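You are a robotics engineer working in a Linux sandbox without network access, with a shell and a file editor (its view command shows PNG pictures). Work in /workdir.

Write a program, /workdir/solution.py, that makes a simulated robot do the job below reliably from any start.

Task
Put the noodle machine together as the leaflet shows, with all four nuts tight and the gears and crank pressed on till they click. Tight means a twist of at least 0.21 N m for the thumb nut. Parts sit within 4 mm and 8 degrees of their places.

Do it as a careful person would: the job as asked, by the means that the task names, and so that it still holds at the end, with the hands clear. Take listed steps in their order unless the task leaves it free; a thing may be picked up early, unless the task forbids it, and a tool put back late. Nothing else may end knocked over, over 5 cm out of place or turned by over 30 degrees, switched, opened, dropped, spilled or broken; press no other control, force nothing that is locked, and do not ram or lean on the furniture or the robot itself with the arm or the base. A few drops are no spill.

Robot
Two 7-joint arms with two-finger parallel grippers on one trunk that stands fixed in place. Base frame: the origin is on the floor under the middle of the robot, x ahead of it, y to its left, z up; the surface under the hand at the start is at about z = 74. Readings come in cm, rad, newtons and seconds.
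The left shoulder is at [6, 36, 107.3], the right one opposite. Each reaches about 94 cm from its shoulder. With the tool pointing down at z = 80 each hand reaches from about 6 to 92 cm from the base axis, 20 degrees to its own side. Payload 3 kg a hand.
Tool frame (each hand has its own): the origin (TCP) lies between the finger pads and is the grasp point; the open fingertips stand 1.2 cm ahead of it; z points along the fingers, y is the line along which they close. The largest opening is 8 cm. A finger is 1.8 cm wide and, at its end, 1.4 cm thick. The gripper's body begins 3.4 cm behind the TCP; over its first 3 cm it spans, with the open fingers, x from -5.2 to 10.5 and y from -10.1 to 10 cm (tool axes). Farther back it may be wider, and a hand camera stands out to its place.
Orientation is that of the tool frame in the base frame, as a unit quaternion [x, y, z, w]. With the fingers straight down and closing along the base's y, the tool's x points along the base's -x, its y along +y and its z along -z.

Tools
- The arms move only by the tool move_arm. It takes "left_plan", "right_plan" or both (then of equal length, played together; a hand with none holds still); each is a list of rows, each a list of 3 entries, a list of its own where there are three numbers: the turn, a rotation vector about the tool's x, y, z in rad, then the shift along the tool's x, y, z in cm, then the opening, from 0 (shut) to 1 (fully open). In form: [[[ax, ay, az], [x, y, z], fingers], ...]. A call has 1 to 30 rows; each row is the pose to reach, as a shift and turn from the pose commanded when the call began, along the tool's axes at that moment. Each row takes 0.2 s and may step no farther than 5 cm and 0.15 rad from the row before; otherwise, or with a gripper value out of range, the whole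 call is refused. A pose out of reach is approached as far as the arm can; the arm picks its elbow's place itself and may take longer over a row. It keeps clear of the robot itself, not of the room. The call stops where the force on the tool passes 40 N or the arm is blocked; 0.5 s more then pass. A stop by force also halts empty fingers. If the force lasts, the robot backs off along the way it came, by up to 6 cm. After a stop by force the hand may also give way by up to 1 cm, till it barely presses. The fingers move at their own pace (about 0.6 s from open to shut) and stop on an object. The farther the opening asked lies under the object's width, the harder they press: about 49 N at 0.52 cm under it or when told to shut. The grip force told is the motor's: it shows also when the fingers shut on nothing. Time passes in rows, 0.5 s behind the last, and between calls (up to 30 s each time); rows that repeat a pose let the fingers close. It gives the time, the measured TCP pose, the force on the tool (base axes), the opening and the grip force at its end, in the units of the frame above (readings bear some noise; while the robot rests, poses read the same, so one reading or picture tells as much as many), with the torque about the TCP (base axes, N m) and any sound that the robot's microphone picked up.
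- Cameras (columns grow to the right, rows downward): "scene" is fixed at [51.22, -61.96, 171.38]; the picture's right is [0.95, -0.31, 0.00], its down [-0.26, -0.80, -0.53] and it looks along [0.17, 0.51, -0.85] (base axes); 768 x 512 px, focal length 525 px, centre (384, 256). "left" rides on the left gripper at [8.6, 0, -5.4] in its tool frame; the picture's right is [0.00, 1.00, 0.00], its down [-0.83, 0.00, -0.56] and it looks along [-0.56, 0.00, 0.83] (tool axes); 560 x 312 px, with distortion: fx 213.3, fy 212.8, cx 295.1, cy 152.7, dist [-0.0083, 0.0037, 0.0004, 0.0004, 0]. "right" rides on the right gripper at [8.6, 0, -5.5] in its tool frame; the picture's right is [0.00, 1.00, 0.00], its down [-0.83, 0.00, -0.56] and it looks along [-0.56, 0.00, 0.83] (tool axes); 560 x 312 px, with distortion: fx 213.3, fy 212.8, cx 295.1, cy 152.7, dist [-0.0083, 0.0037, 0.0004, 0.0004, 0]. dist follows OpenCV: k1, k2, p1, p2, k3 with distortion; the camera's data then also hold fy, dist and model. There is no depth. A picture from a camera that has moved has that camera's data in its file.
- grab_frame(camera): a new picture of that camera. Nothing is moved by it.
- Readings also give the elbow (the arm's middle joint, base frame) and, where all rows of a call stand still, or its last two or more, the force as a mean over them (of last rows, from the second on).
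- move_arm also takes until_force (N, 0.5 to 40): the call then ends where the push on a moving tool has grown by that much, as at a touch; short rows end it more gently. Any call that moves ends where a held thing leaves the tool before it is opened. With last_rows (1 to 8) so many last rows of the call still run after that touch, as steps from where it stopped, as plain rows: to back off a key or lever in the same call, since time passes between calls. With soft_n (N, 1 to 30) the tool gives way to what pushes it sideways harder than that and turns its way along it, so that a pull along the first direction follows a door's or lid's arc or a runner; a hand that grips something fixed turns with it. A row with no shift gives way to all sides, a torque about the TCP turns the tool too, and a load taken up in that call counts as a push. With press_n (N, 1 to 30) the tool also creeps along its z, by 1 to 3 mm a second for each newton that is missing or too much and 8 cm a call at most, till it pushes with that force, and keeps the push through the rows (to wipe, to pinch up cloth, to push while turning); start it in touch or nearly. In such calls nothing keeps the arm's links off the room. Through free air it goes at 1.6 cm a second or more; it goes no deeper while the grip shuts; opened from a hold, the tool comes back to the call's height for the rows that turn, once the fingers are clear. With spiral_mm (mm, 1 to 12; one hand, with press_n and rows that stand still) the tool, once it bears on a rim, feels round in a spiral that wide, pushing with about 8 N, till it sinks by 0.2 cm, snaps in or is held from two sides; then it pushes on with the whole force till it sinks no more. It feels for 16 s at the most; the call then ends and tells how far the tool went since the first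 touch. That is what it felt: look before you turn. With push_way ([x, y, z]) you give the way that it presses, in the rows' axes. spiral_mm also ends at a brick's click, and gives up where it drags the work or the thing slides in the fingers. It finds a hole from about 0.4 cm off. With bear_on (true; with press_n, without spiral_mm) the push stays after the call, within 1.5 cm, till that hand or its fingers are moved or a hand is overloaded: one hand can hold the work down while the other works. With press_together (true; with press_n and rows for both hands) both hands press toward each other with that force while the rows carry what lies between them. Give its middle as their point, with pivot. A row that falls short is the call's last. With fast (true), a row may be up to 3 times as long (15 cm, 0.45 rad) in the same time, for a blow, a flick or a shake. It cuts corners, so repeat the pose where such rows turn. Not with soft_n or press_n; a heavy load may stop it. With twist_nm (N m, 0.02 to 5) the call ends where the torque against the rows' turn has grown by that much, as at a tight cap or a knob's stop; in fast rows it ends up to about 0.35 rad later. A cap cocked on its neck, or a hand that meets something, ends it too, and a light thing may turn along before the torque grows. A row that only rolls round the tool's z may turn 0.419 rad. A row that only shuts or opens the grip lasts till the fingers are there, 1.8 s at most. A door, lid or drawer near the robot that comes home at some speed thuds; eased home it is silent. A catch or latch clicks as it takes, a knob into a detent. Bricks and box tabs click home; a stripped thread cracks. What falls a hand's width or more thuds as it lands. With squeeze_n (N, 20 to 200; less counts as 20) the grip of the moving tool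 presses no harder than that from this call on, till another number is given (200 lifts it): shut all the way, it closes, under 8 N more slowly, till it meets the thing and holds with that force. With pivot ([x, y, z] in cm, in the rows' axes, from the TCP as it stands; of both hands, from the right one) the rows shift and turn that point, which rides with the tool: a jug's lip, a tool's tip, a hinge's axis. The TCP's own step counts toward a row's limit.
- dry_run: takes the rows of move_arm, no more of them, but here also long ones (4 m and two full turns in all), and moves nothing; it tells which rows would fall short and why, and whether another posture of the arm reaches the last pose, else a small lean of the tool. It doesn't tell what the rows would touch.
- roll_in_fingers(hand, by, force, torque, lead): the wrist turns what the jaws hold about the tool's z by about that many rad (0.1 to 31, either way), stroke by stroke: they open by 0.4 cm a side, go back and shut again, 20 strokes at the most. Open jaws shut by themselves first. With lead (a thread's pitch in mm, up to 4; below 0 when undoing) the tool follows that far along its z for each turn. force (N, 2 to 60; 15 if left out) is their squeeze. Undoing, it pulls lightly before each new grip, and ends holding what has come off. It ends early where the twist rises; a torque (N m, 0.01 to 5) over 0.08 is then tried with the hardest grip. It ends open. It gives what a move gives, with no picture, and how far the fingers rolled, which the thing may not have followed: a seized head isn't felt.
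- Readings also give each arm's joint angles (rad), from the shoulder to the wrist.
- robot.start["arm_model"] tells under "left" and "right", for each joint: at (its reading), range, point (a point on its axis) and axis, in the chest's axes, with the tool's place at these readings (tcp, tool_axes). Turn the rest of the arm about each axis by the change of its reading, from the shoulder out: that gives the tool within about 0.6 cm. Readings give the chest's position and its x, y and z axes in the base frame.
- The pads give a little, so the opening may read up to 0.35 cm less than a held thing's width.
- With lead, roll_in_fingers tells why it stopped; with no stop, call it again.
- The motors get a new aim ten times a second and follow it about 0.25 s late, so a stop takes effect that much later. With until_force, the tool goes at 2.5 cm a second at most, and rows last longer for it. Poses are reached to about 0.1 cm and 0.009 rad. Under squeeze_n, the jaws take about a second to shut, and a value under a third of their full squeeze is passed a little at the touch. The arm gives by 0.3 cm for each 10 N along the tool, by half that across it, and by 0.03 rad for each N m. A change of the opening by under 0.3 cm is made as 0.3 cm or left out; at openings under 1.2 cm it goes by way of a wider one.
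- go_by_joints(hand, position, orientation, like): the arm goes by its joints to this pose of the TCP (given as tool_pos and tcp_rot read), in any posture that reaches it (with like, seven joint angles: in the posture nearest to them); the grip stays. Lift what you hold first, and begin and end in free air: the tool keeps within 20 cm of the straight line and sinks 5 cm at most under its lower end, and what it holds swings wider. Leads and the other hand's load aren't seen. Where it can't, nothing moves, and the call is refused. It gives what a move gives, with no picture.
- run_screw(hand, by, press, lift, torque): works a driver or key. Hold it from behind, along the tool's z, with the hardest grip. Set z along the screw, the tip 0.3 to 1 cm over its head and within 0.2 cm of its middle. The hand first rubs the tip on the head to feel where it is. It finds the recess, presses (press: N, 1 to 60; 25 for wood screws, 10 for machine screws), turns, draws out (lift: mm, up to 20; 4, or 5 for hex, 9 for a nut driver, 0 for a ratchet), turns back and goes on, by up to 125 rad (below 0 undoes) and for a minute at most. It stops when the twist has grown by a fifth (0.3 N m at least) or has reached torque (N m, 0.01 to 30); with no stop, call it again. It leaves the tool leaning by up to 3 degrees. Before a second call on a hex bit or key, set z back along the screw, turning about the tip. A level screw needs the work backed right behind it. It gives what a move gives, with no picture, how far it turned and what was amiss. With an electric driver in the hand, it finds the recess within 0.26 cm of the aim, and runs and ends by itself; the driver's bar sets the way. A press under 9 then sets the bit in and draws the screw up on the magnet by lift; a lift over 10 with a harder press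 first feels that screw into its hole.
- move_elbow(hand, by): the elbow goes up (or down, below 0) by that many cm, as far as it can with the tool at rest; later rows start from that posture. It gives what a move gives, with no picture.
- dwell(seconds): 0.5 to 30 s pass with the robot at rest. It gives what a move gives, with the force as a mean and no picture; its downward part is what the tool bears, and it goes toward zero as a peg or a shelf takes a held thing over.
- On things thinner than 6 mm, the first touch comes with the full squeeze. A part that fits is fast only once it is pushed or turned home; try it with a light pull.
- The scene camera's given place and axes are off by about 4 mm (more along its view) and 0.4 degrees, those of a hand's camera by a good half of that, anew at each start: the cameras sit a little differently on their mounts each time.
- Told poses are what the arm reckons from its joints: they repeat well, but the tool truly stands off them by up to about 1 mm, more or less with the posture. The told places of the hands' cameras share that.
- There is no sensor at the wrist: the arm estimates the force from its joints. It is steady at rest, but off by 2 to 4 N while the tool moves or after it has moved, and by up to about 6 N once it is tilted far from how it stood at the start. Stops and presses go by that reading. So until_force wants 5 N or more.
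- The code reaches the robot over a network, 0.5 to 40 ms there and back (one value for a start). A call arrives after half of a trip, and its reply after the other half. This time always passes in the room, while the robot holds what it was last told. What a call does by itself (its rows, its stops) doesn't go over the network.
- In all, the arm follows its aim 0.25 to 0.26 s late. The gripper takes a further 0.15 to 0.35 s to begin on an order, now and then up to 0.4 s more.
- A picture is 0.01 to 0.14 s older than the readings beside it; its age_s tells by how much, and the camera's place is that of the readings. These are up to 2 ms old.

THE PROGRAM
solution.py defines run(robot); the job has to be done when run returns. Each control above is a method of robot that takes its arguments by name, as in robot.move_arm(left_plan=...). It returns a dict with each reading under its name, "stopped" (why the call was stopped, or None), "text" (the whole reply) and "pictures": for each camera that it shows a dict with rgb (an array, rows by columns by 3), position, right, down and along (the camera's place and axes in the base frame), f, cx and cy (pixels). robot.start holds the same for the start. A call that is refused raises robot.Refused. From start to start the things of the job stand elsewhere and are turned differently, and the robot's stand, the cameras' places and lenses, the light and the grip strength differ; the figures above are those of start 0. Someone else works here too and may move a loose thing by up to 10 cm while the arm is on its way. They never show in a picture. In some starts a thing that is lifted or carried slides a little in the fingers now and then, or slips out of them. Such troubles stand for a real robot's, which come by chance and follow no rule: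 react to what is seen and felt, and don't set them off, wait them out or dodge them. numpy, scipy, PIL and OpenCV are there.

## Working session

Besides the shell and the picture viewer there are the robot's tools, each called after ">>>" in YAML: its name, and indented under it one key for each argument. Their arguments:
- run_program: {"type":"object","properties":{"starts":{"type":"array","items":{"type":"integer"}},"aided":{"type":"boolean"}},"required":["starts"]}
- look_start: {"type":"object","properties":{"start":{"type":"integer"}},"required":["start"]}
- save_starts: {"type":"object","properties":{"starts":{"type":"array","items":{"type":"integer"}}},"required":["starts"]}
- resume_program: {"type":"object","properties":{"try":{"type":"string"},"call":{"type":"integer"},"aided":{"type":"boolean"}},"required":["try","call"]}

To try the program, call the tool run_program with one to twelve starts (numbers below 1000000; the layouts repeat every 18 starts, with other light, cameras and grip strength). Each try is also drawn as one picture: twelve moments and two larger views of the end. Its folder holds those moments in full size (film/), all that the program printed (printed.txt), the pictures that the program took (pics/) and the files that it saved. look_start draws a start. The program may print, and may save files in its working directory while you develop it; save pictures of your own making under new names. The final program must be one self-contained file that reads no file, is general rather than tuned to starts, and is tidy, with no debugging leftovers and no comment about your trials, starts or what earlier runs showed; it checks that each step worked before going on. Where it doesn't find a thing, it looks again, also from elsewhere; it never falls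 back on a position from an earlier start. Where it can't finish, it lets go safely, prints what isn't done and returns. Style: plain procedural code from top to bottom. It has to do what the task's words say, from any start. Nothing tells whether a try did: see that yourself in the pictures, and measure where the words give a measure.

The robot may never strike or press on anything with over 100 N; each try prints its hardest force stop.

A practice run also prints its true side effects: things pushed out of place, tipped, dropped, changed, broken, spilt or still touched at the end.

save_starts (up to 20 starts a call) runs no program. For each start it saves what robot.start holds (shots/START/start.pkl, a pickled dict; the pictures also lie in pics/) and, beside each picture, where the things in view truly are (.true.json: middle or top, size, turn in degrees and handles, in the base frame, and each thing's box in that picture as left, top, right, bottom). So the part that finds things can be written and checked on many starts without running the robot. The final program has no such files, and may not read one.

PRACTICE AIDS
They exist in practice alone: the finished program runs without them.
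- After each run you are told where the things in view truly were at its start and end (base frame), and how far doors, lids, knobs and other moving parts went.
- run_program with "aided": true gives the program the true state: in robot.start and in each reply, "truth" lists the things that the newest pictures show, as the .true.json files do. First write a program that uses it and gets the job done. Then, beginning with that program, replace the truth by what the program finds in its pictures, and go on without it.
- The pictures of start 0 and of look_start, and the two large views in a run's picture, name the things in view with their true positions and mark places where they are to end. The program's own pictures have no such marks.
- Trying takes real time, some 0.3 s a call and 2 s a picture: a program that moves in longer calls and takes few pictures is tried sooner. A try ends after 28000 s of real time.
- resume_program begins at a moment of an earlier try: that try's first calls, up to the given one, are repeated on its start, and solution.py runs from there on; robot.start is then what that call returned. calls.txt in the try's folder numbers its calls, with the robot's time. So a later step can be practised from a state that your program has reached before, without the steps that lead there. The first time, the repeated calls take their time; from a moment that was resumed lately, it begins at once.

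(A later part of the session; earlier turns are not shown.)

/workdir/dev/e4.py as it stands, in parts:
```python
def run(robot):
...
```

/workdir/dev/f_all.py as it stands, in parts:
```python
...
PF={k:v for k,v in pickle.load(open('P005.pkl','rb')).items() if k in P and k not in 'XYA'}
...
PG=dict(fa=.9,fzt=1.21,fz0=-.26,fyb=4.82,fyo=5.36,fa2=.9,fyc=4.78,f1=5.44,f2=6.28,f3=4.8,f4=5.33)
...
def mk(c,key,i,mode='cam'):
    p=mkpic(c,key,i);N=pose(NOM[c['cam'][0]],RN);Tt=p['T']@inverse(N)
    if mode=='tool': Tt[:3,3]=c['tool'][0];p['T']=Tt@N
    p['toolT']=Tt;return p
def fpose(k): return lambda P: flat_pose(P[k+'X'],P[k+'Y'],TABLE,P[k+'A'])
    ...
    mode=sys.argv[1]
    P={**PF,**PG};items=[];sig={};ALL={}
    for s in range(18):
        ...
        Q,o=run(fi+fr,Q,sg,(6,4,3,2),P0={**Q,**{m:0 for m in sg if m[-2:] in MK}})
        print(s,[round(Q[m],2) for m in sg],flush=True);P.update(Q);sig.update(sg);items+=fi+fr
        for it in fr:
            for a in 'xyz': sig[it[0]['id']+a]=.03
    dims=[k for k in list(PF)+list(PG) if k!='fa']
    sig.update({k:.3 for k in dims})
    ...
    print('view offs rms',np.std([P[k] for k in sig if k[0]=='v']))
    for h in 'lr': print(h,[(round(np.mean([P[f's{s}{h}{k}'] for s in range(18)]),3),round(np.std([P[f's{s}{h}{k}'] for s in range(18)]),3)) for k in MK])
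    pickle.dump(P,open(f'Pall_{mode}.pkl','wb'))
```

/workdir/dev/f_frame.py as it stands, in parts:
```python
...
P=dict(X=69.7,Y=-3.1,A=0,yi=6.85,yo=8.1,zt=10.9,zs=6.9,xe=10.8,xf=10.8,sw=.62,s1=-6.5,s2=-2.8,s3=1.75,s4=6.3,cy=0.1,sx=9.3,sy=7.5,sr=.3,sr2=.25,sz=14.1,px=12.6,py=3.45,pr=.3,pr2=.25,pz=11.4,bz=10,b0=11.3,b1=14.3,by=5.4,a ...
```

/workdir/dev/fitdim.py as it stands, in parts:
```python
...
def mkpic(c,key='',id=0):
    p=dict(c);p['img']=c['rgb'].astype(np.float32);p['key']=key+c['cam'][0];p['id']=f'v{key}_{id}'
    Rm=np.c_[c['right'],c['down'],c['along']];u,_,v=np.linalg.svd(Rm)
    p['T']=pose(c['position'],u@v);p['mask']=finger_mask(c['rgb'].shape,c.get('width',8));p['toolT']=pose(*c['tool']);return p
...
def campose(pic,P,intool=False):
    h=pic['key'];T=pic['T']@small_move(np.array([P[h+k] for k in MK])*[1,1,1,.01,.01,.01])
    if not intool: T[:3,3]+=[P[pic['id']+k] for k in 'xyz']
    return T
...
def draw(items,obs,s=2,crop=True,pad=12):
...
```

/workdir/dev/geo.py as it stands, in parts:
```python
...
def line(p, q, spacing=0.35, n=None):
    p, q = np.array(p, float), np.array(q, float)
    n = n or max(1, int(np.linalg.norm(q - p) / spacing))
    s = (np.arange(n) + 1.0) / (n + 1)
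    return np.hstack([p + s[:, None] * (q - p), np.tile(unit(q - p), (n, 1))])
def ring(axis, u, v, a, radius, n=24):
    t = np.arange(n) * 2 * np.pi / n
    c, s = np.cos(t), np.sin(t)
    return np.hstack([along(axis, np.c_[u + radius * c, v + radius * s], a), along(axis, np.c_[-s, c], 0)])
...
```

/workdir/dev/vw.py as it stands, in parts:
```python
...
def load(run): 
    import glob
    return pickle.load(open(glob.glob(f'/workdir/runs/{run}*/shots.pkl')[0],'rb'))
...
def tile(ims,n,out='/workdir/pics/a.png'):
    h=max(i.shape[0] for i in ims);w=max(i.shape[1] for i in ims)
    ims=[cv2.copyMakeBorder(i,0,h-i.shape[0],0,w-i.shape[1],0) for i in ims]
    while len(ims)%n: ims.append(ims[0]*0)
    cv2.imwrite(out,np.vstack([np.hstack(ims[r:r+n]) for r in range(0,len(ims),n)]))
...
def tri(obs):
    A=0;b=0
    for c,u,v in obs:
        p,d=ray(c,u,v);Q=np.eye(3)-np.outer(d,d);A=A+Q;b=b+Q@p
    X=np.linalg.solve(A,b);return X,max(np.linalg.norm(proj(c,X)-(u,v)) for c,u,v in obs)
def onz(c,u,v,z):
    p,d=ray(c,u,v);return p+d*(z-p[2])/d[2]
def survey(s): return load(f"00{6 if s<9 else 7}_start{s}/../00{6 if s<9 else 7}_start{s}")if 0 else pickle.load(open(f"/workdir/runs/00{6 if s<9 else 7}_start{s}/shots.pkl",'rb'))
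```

View /workdir/pics/a.png

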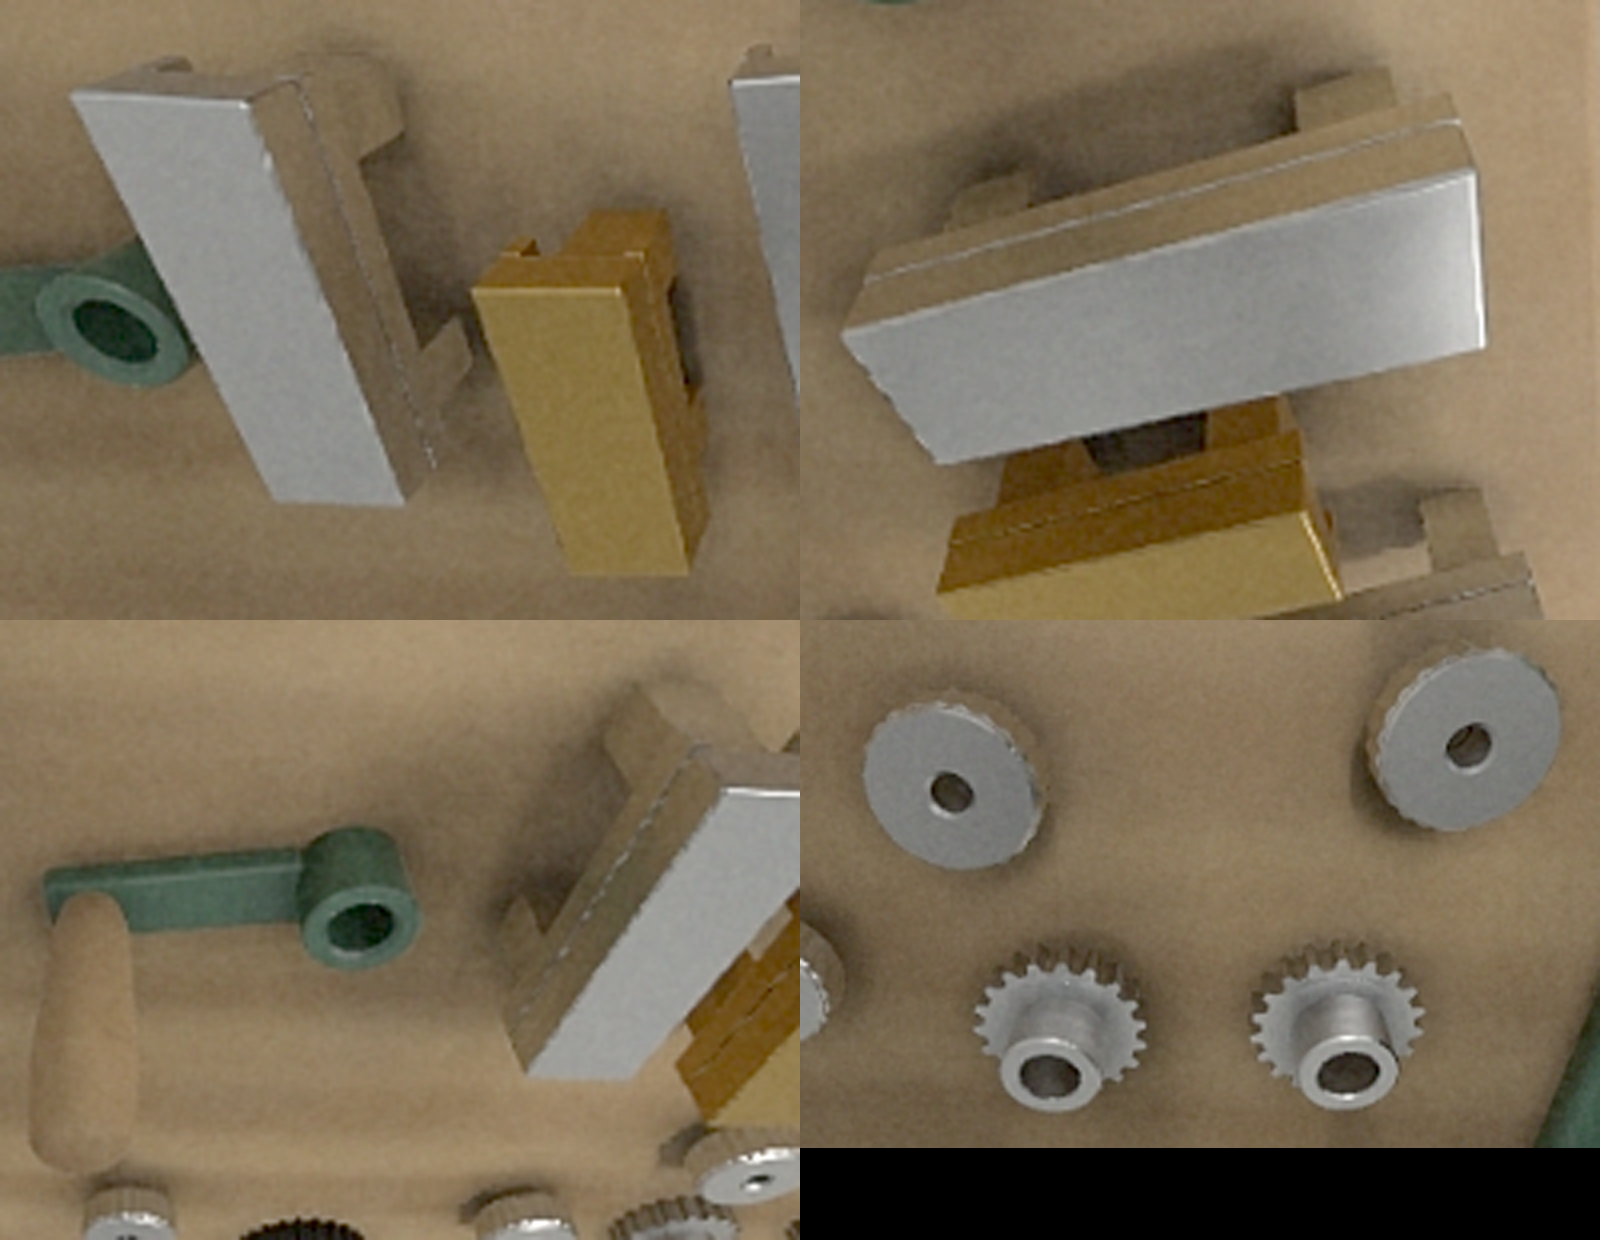

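```bash
cd /workdir/dev; python3 - <<'E'
s=open('f_all.py').read()
s=s.replace("p=mkpic(c,key,i);N=","c=dict(c,cx=c['cx']-.5,cy=c['cy']-.5,f=c['f']*.9965,fy=c['fy']*.9965);p=mkpic(c,key,i);N=")
s=s.replace("    P={**PF,**PG};","    PF.update({k:v for k,v in pickle.load(open('Pall_cam.pkl','rb')).items() if k in PF or k in PG});P={**PG,**PF};")
s=s.replace("list(PF)+list(PG) if","dict.fromkeys(list(PF)+list(PG)) if").replace("print(s,[round(Q[m],2) for m in sg],flush=True);","")
s=s.replace("    for h in 'lr': print(h,","    print(np.array([[P[f's{s}{k}'] for k in 'XYA'] for s in range(18)]).T.round(2))\n    for h in 'lr': print(h,")
open('f_all.py','w').write(s)
E
export OMP_NUM_THREADS=1; python3 f_all.py tool | sed 's/np.float64//g'
cat > t6.py <<'E'
from f_all import *
PA=pickle.load(open('Pall_tool.pkl','rb'));sh=load('005');pics=[mk(c,'s0',100+i,'tool') for i,c in enumerate(sh)]
from vw import tri,onz
def C(i):
    T=campose(pics[i],Rec(PA));return dict(pics[i],position=T[:3,3],right=T[:3,0],down=T[:3,1],along=T[:3,2])
def U(i,u,v): return (C(i),((u%840)+.5)/1.5-.5,((v%468)+.5)/1.5-.5)
def T(n,*o): X,e=tri([U(*a) for a in o]);print(n,X.round(2),round(e,1))
def Z(n,i,u,v,z): print(n,onz(*U(i,u,v),z).round(2))
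T('red hub',(11,199,1296),(12,1170,1219));T('black hub',(11,448,1175),(12,1482,1100),(10,936,798),(9,117,785));T('small',(9,372,756),(10,1211,755));T('small2',(9,512,754),(10,1351,753))
T('nut',(9,326,623),(10,1185,617));T('crank hub',(13,520,1606),(14,1365,1609),(7,133,213));T('handle',(13,422,1636),(14,1260,1690))
Z('arm end',13,411,1606,74.7);Z('arm end',14,1248,1593,74.7)
for n,u,v,z in[('hole',380,240,74.25),('hole',502,212,74.25),('near l',303,217,74.2),('near r',540,151,74.2),('far l',382,269,74.25),('far r',552,238,74.25),('lip near l',293,254,76.4),('lip far l',378,297,76.4),('lip near r',552,193,76.4),('lip far r',568,268,76.4)]: Z(n,16,u,v,z)
for n,u,v in[('hole',282,1193),('hole',636,1200),('c',255,1179),('c',665,1187),('c',262,1205),('c',656,1213)]: Z('strap'+n,20,u,v,76)
for n,u,v,z in[('g end',1118,82,76.6),('g body',1180,78,76.6),('g body',1432,60,76.6),('g end',1462,57,76.6)]: Z(n,17,u,v,z)
E
python3 t6.py
```

```text
n 109146 median 0.201
yi=6.824(0.00) yo=8.177(0.00) zt=10.898(0.01) zs=6.892(0.01) xe=10.667(0.01) xf=10.698(0.01) sw=0.648(0.00) s1=-6.671(0.00) s2=-2.964(0.00) s3=1.589(0.00) s4=6.193(0.00) cy=0.106(0.00) sx=9.309(0.01) sy=7.488(0.00) sr=0.294(0.00) sr2=0.192(0.00) sz=13.995(0.01) px=12.599(0.01) py=3.501(0.00) pr=0.382(0.00) pr2=0.385(0.00) pz=11.251(0.01) bz=9.738(0.01) b0=11.023(0.01) b1=14.305(0.01) by=5.448(0.00) a0=-11.568(0.01) a1=14.996(0.01) ay=9.826(0.01) fzt=0.964(0.01) fz0=-0.586(0.03) fyb=4.920(0.01) fyo=5.411(0.01) fa2=0.748(0.05) fyc=4.767(0.03) f1=5.348(0.01) f2=6.199(0.01) f3=4.658(0.01) f4=5.271(0.01)
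view offs rms 0.023019649577650604
[[ 6.962e+01  6.964e+01  6.962e+01  6.958e+01  6.964e+01  6.962e+01
   6.963e+01  6.961e+01  6.960e+01  6.961e+01  6.963e+01  6.964e+01
   6.959e+01  6.963e+01  6.959e+01  6.959e+01  6.964e+01  6.961e+01]
 [-3.030e+00 -3.020e+00 -3.040e+00 -2.970e+00 -3.010e+00 -3.040e+00
  -3.010e+00 -3.070e+00 -3.050e+00 -3.040e+00  6.890e+00 -2.970e+00
  -3.010e+00 -3.030e+00 -3.030e+00 -3.020e+00 -3.010e+00 -3.010e+00]
 [-4.000e-02 -6.000e-02 -8.000e-02 -9.000e-02 -8.000e-02 -1.100e-01
  -4.000e-02 -1.000e-01 -9.000e-02 -1.300e-01  1.300e-01 -3.000e-02
   0.000e+00 -9.000e-02 -1.400e-01 -1.000e-01 -5.000e-02 -3.000e-02]]
l [((0.054), (0.126)), ((0.03), (0.105)), ((0.012), (0.285)), ((-0.072), (0.268)), ((-0.027), (0.216)), ((0.036), (0.19))]
r [((-0.002), (0.159)), ((0.048), (0.12)), ((0.12), (0.357)), ((0.062), (0.205)), ((-0.033), (0.292)), ((0.017), (0.224))]
red hub [ 81.92 -48.56  76.32] 0.2
black hub [ 76.22 -37.03  76.22] 3.3
small [ 74.36 -24.77  75.99] 0.1
small2 [ 74.29 -18.55  75.93] 0.1
nut [ 68.36 -25.79  75.44] 0.2
crank hub [ 58.43 -38.6   75.67] 0.9
handle [ 58.99 -43.58  79.94] 0.5
arm end [ 58.65 -44.48  74.7 ]
arm end [ 58.21 -44.41  74.7 ]
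hole [ 91.44 -31.4   74.25]
hole [ 88.57 -24.86  74.25]
near l [ 89.08 -34.95  74.2 ]
near r [ 84.41 -24.05  74.2 ]
far l [ 95.56 -31.95  74.25]
far r [ 91.23 -21.58  74.25]
lip near l [ 88.9  -34.87  76.4 ]
lip far l [ 95.08 -31.92  76.4 ]
lip near r [ 84.19 -24.05  76.4 ]
lip far r [ 90.56 -21.34  76.4 ]
straphole [87.22 12.78 76.  ]
straphole [87.68 31.29 76.  ]
strapc [86.31 11.68 76.  ]
strapc [86.81 32.48 76.  ]
strapc [88.05 11.47 76.  ]
strapc [88.61 32.7  76.  ]
g end [58.72 18.15 76.6 ]
g body [58.52 21.78 76.6 ]
g body [57.59 36.17 76.6 ]
g end [57.43 37.84 76.6 ]
```

```bash
cd /workdir/dev; cat > f_parts.py <<'E'
from f_all import *
PA=pickle.load(open('Pall_tool.pkl','rb'));sh=load('005');pics=[mk(c,'s0',100+i,'tool') for i,c in enumerate(sh)]+[mk(c,'s0',i,'tool') for i,c in enumerate(survey(0))]
def rect(x,y,z,nx,ny): return [line((-x,s*y,z),(x,s*y,z),n=nx) for s in(-1,1)]+[line((s*x,-y,z),(s*x,y,z),n=ny) for s in(-1,1)]
def keeper(k):
    def f(P):
        L,w,h=P[k+'L'],P['kw'],P['kh'];E=rect(L,w,h,14,5)
        for s in(-1,1):
            E.append(line((-L,s*w,P['ks']),(L,s*w,P['ks']),n=10))
            for t in(-1,1):
                for u in (-1,1): E.append(line((t*P[k+'l']+u*P['klx'],s*P['kly'],0),(t*P[k+'l']+u*P['klx'],s*P['kly'],2),n=4))
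        return dict(edges=np.vstack(E),solids=[box(-L,L,-w,w,P['ks'],h)]+[box(t*P[k+'l']-P['klx'],t*P[k+'l']+P['klx'],-P['kly'],P['kly'],0,3) for t in(-1,1)],flanks=[])
    return f
def nut(P): return dict(edges=np.vstack([ring(2,0,0,P['nh'],P['nr'],32),ring(2,0,0,P['nh2'],P['nb'],12)]),solids=[],flanks=[])
def gear(k):
    return lambda P: dict(edges=np.vstack([ring(2,0,0,P[k+'h'],P[k+'r'],24),ring(2,0,0,P[k+'h'],P[k+'b'],16),ring(2,0,0,P[k+'d'],P[k+'R'],48)]),solids=[rod(2,0,0,0,P[k+'h'],P[k+'r'])],flanks=[rod(2,0,0,1,2,P[k+'r'])+(4,)])
def crank(P):
    E=[ring(2,0,0,P['ch'],P['cr'],24),ring(2,0,0,P['ch'],P['cb'],16)]+[line((1.2,s*P['cw'],z),(P['cl'],s*P['cw'],z),n=8) for s in(-1,1) for z in(0.05,P['ct'])]+[line((P['cl'],-.6,P['ct']),(P['cl'],.6,P['ct']),n=3)]
    return dict(edges=np.vstack(E),solids=[rod(2,0,0,0,P['ch'],P['cr']),box(0,P['cl'],-P['cw'],P['cw'],0,P['ct']),rod(2,P['cx'],0,0,6,P['cg'])],flanks=[rod(2,0,0,.2,1.6,P['cr'])+(4,),rod(2,P['cx'],0,3.0,5.3,P['cg'])+(6,)])
def chute(P):
    a,b,h,t=P['ua'],P['ub'],P['uh'],P['ut'];E=[]
    for s in(-1,1):
        E+=[ring(2,P['ux'],s*P['uy'],t,P['ur'],12),line((s*a,-5.6,t),(s*a,5.6,t),n=20),line((-a,s*b,h),(a,s*b,h),n=12),line((-a,s*P['ui'],h),(a,s*P['ui'],h),n=12)]
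        E+=[line((u*a,s*b,.3),(u*a,s*b,h),n=5) for u in(-1,1)]
    return dict(edges=np.vstack(E),solids=[box(-a,a,-b,b,0,t)]+[box(-a,a,s*b,s*P['ui'],0,h) for s in(-1,1)],flanks=[])
def strap(P):
    return dict(edges=np.vstack(rect(P['tL'],P['tw'],P['th'],30,4)+rect(P['tL'],P['tw'],P['tb'],30,4)+[ring(2,s*P['tx'],0,P['th'],P['tr'],12) for s in(-1,1)]),solids=[box(-P['tL'],P['tL'],-P['tw'],P['tw'],P['tb'],P['th'])],flanks=[])
def roller(k):
    def f(P):
        z,R,L,r,a,b=P[k+'z'],P[k+'R'],P[k+'L'],P['ra'],P[k+'a'],P[k+'b']
        return dict(edges=np.vstack([ring(1,0,z,s*L,R,32) for s in(-1,1)]+[ring(1,0,z,-a,r,12),ring(1,0,z,b,r,12)]),solids=[rod(1,0,z,-L,L,R),rod(1,0,z,-a,b,r)],flanks=[rod(1,0,z,-L,L,R)+(24,),rod(1,0,z,-a+.2,-L,r)+(8,),rod(1,0,z,L,b-.2,r)+(5,)])
    return f
D=dict(gL=2.85,lL=3.3,kw=1.05,kh=3.6,ks=2.1,gl=1.85,ll=2.3,klx=.6,kly=.65,nh=1.55,nh2=1.5,nr=1.38,nb=.3,sh=2,sr=1,sb=.62,sd=.7,sR=1.7,bh=2.2,br=1.,bb=.62,bd=.7,bR=2.2,
 ch=1.7,cr=1.05,cb=.62,cw=.7,cl=5.8,ct=.6,cx=5.0,cg=.85,ua=3.6,ub=6,uh=2.4,ut=.25,ux=0,uy=3.5,ur=.45,ui=5.75,tL=10.6,tw=.9,th=2,tb=1.2,tx=9.3,tr=.4,
 Gz=2.6,GR=1.8,GL=6.7,Ga=10.8,Gb=8.6,Sz=3,SR=2.2,SL=6.7,Sa=10.8,Sb=8.6,Dz=3,DR=2.2,DL=6.7,Da=13,Db=8.6,ra=.6)
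kg,kl,gs,gb,rG,rS,rD=keeper('g'),keeper('l'),gear('s'),gear('b'),roller('G'),roller('S'),roller('D')
R_=[7,8,9,10,11,12,13,14,15,16,24,25,26];L_=[17,18,19,20,21,33,34,35]
objs=[(kg,60.7,-18.1,12,[7,8,24,25]),(kg,59.4,-30.1,0,[7,13,24,25]),(kl,57,-26,5,[7,24,25]),(kl,57.2,-34.3,-4,[7,8,13,14,24,25]),
(nut,67.6,-17.4,0,[9,10,24,25]),(nut,72.5,-30.6,0,[9,10,11,24,25]),(nut,68.3,-25.8,0,[8,9,10,11,24,25]),(nut,72,-43.1,0,[11,13,24,25]),
(gs,74.3,-24.8,0,[7,9,10,11,25,26]),(gs,74.3,-18.55,0,[7,9,10,25,26]),(gb,81.9,-48.56,0,[12,24,26]),(gb,76.2,-37.03,0,[9,10,11,12,26]),
(crank,58.43,-38.6,-84,[13,14,24,25]),(chute,89.9,-28.1,23,[15,16,24,26]),(strap,87.45,22.05,88.5,[19,20,21,35,33]),
(rG,58.05,29,4,[17,33,34]),(rG,64.85,29.5,4,[17,18,33,34]),(rS,71.65,29.9,4,[17,18,19,34,35]),(rD,78.35,30.4,4,[19,20,34,35])]
P={k:v for k,v in PA.items() if k[:3] in('s0l','s0r') or k[:4]=='vs0_'};P.update(D);items=[];sig={}
for j,(fn,x,y,a,ids) in enumerate(objs):
    k=f'o{j}';P.update({k+'X':x,k+'Y':y,k+'A':a});sig.update({k+'X':.2,k+'Y':.2,k+'A':3});fp=fpose(k);items+=[(pics[i],fn,fp) for i in ids]
sig.update({k:.2 for k in D})
P,obs=run(items,P,sig,(6,5,4,3,3,2))
for i in range(24):
    for a in 'xyz': sig[pics[i]['id']+a]=.03
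P,obs=run(items,P,sig,(2,2,1.5,1.5),show=list(D))
print([(round(P[f'o{j}X'],2),round(P[f'o{j}Y'],2),round(P[f'o{j}A'],1)) for j in range(len(objs))])
sel=[i for i,it in enumerate(items) if any(it[0] is pics[j] for j in(8,10,14,16,17,20))]
tile(draw([items[i] for i in sel],[obs[i] for i in sel],3),3)
E
python3 f_parts.py | sed 's/np.float64//g'
```

```text
n 6291 median 0.258
gL=2.850(0.01) lL=3.269(0.01) kw=1.021(0.00) kh=3.678(0.02) ks=2.078(0.03) gl=1.857(0.02) ll=2.316(0.01) klx=0.589(0.01) kly=0.610(0.02) nh=1.554(0.02) nh2=1.576(0.02) nr=1.419(0.01) nb=0.339(0.01) sh=2.139(0.02) sr=1.016(0.01) sb=0.626(0.01) sd=0.759(0.02) sR=1.692(0.01) bh=2.174(0.02) br=1.046(0.01) bb=0.628(0.01) bd=0.632(0.03) bR=2.381(0.01) ch=1.684(0.03) cr=1.080(0.01) cb=0.638(0.01) cw=0.808(0.02) cl=5.800(0.20) ct=0.507(0.05) cx=5.097(0.02) cg=0.920(0.02) ua=3.606(0.02) ub=5.988(0.02) uh=2.355(0.05) ut=0.354(0.05) ux=0.007(0.02) uy=3.508(0.02) ur=0.460(0.01) ui=5.985(0.02) tL=10.557(0.03) tw=0.903(0.01) th=2.008(0.03) tb=1.317(0.04) tx=9.288(0.03) tr=0.346(0.01) Gz=2.650(0.03) GR=1.758(0.01) GL=6.542(0.01) Ga=10.595(0.03) Gb=8.900(0.03) Sz=3.004(0.03) SR=2.200(0.01) SL=6.510(0.01) Sa=10.423(0.02) Sb=8.955(0.04) Dz=2.990(0.03) DR=2.206(0.01) DL=6.504(0.02) Da=12.781(0.03) Db=8.929(0.05) ra=0.118(0.01)
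[((60.7), (-18.05), (12.1)), ((59.39), (-30.1), (0.2)), ((56.99), (-25.97), (4.6)), ((57.25), (-34.25), (-3.7)), ((67.57), (-17.43), (-0.0)), ((72.5), (-30.61), (-0.0)), ((68.35), (-25.74), (0.0)), ((72.04), (-43.05), (-0.0)), ((74.26), (-24.75), (0.0)), ((74.17), (-18.61), (-0.0)), ((82.08), (-48.63), (-0.0)), ((76.29), (-37.02), (0.0)), ((58.47), (-38.62), (-82.9)), ((89.85), (-28.07), (23.2)), ((87.51), (22.06), (88.4)), ((58.08), (28.79), (2.9)), ((64.88), (29.25), (3.5)), ((71.65), (29.69), (3.6)), ((78.45), (30.15), (4.2))]
```

View /workdir/pics/a.png

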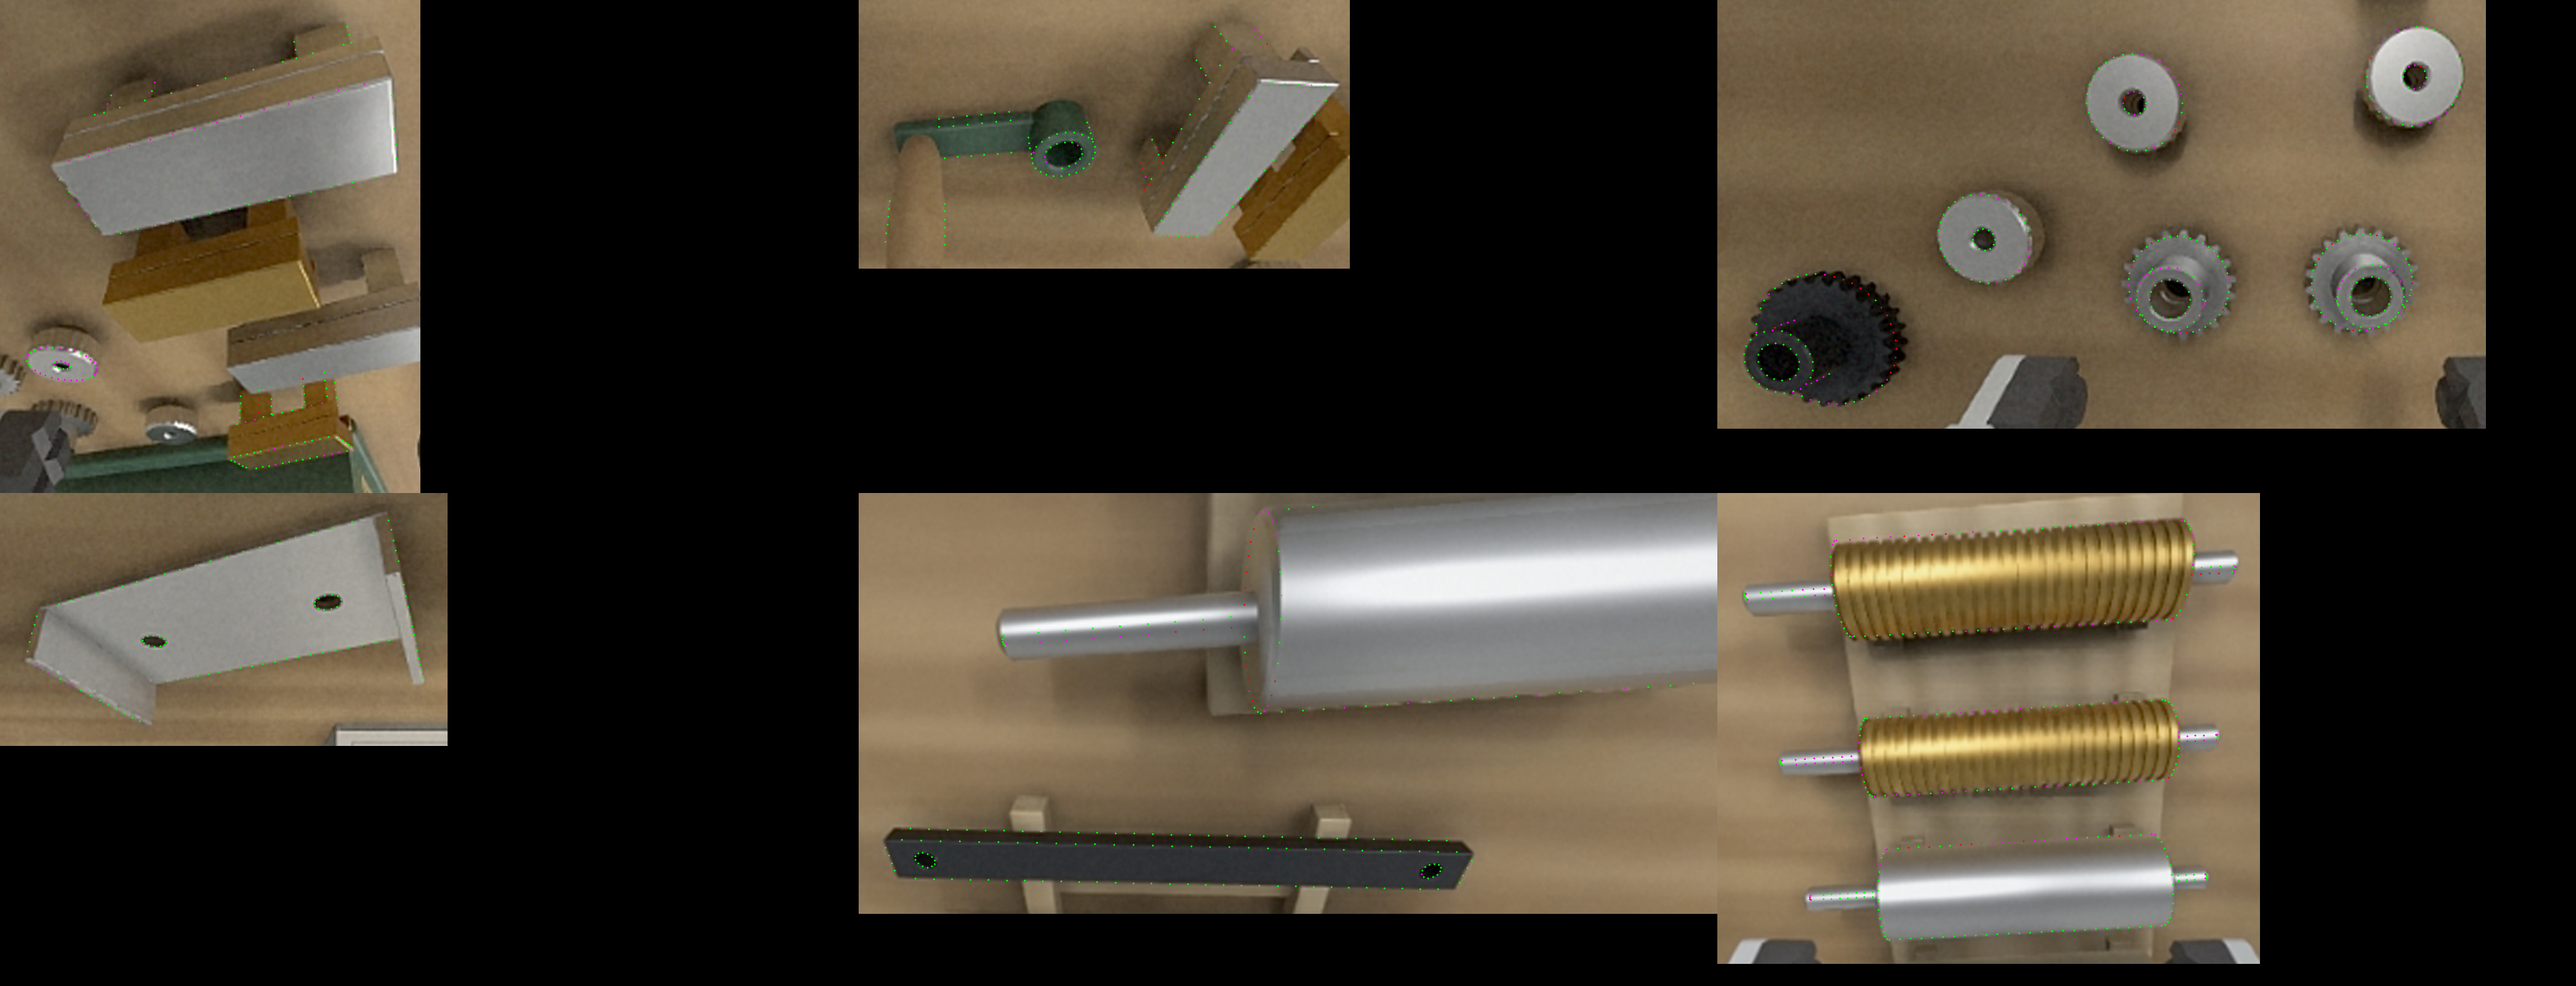

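```bash
cd /workdir; ls; ls dev; wc -l dev/*.py
```

```text
dev
pics
runs
shots
solution.py
start0
tri.py
P005.pkl
Pall_cam.pkl
Pall_tool.pkl
e1.py
e2.py
e3.py
e4.py
f_all.py
f_all2.py
f_frame.py
f_parts.py
fitdim.py
geo.py
kin.py
leaf.py
leaf2.py
lib0.py
o1.txt
o2.txt
t1.py
t2.py
t3.py
t4.py
t5.py
t6.py
vw.py
   16 dev/e1.py
   25 dev/e2.py
   36 dev/e3.py
   20 dev/e4.py
   44 dev/f_all.py
   18 dev/f_all2.py
   30 dev/f_frame.py
   52 dev/f_parts.py
   70 dev/fitdim.py
  100 dev/geo.py
   31 dev/kin.py
   41 dev/leaf.py
    7 dev/leaf2.py
   41 dev/lib0.py
   15 dev/t1.py
   47 dev/t2.py
    5 dev/t3.py
    2 dev/t4.py
    7 dev/t5.py
   14 dev/t6.py
   30 dev/vw.py
  651 total
```

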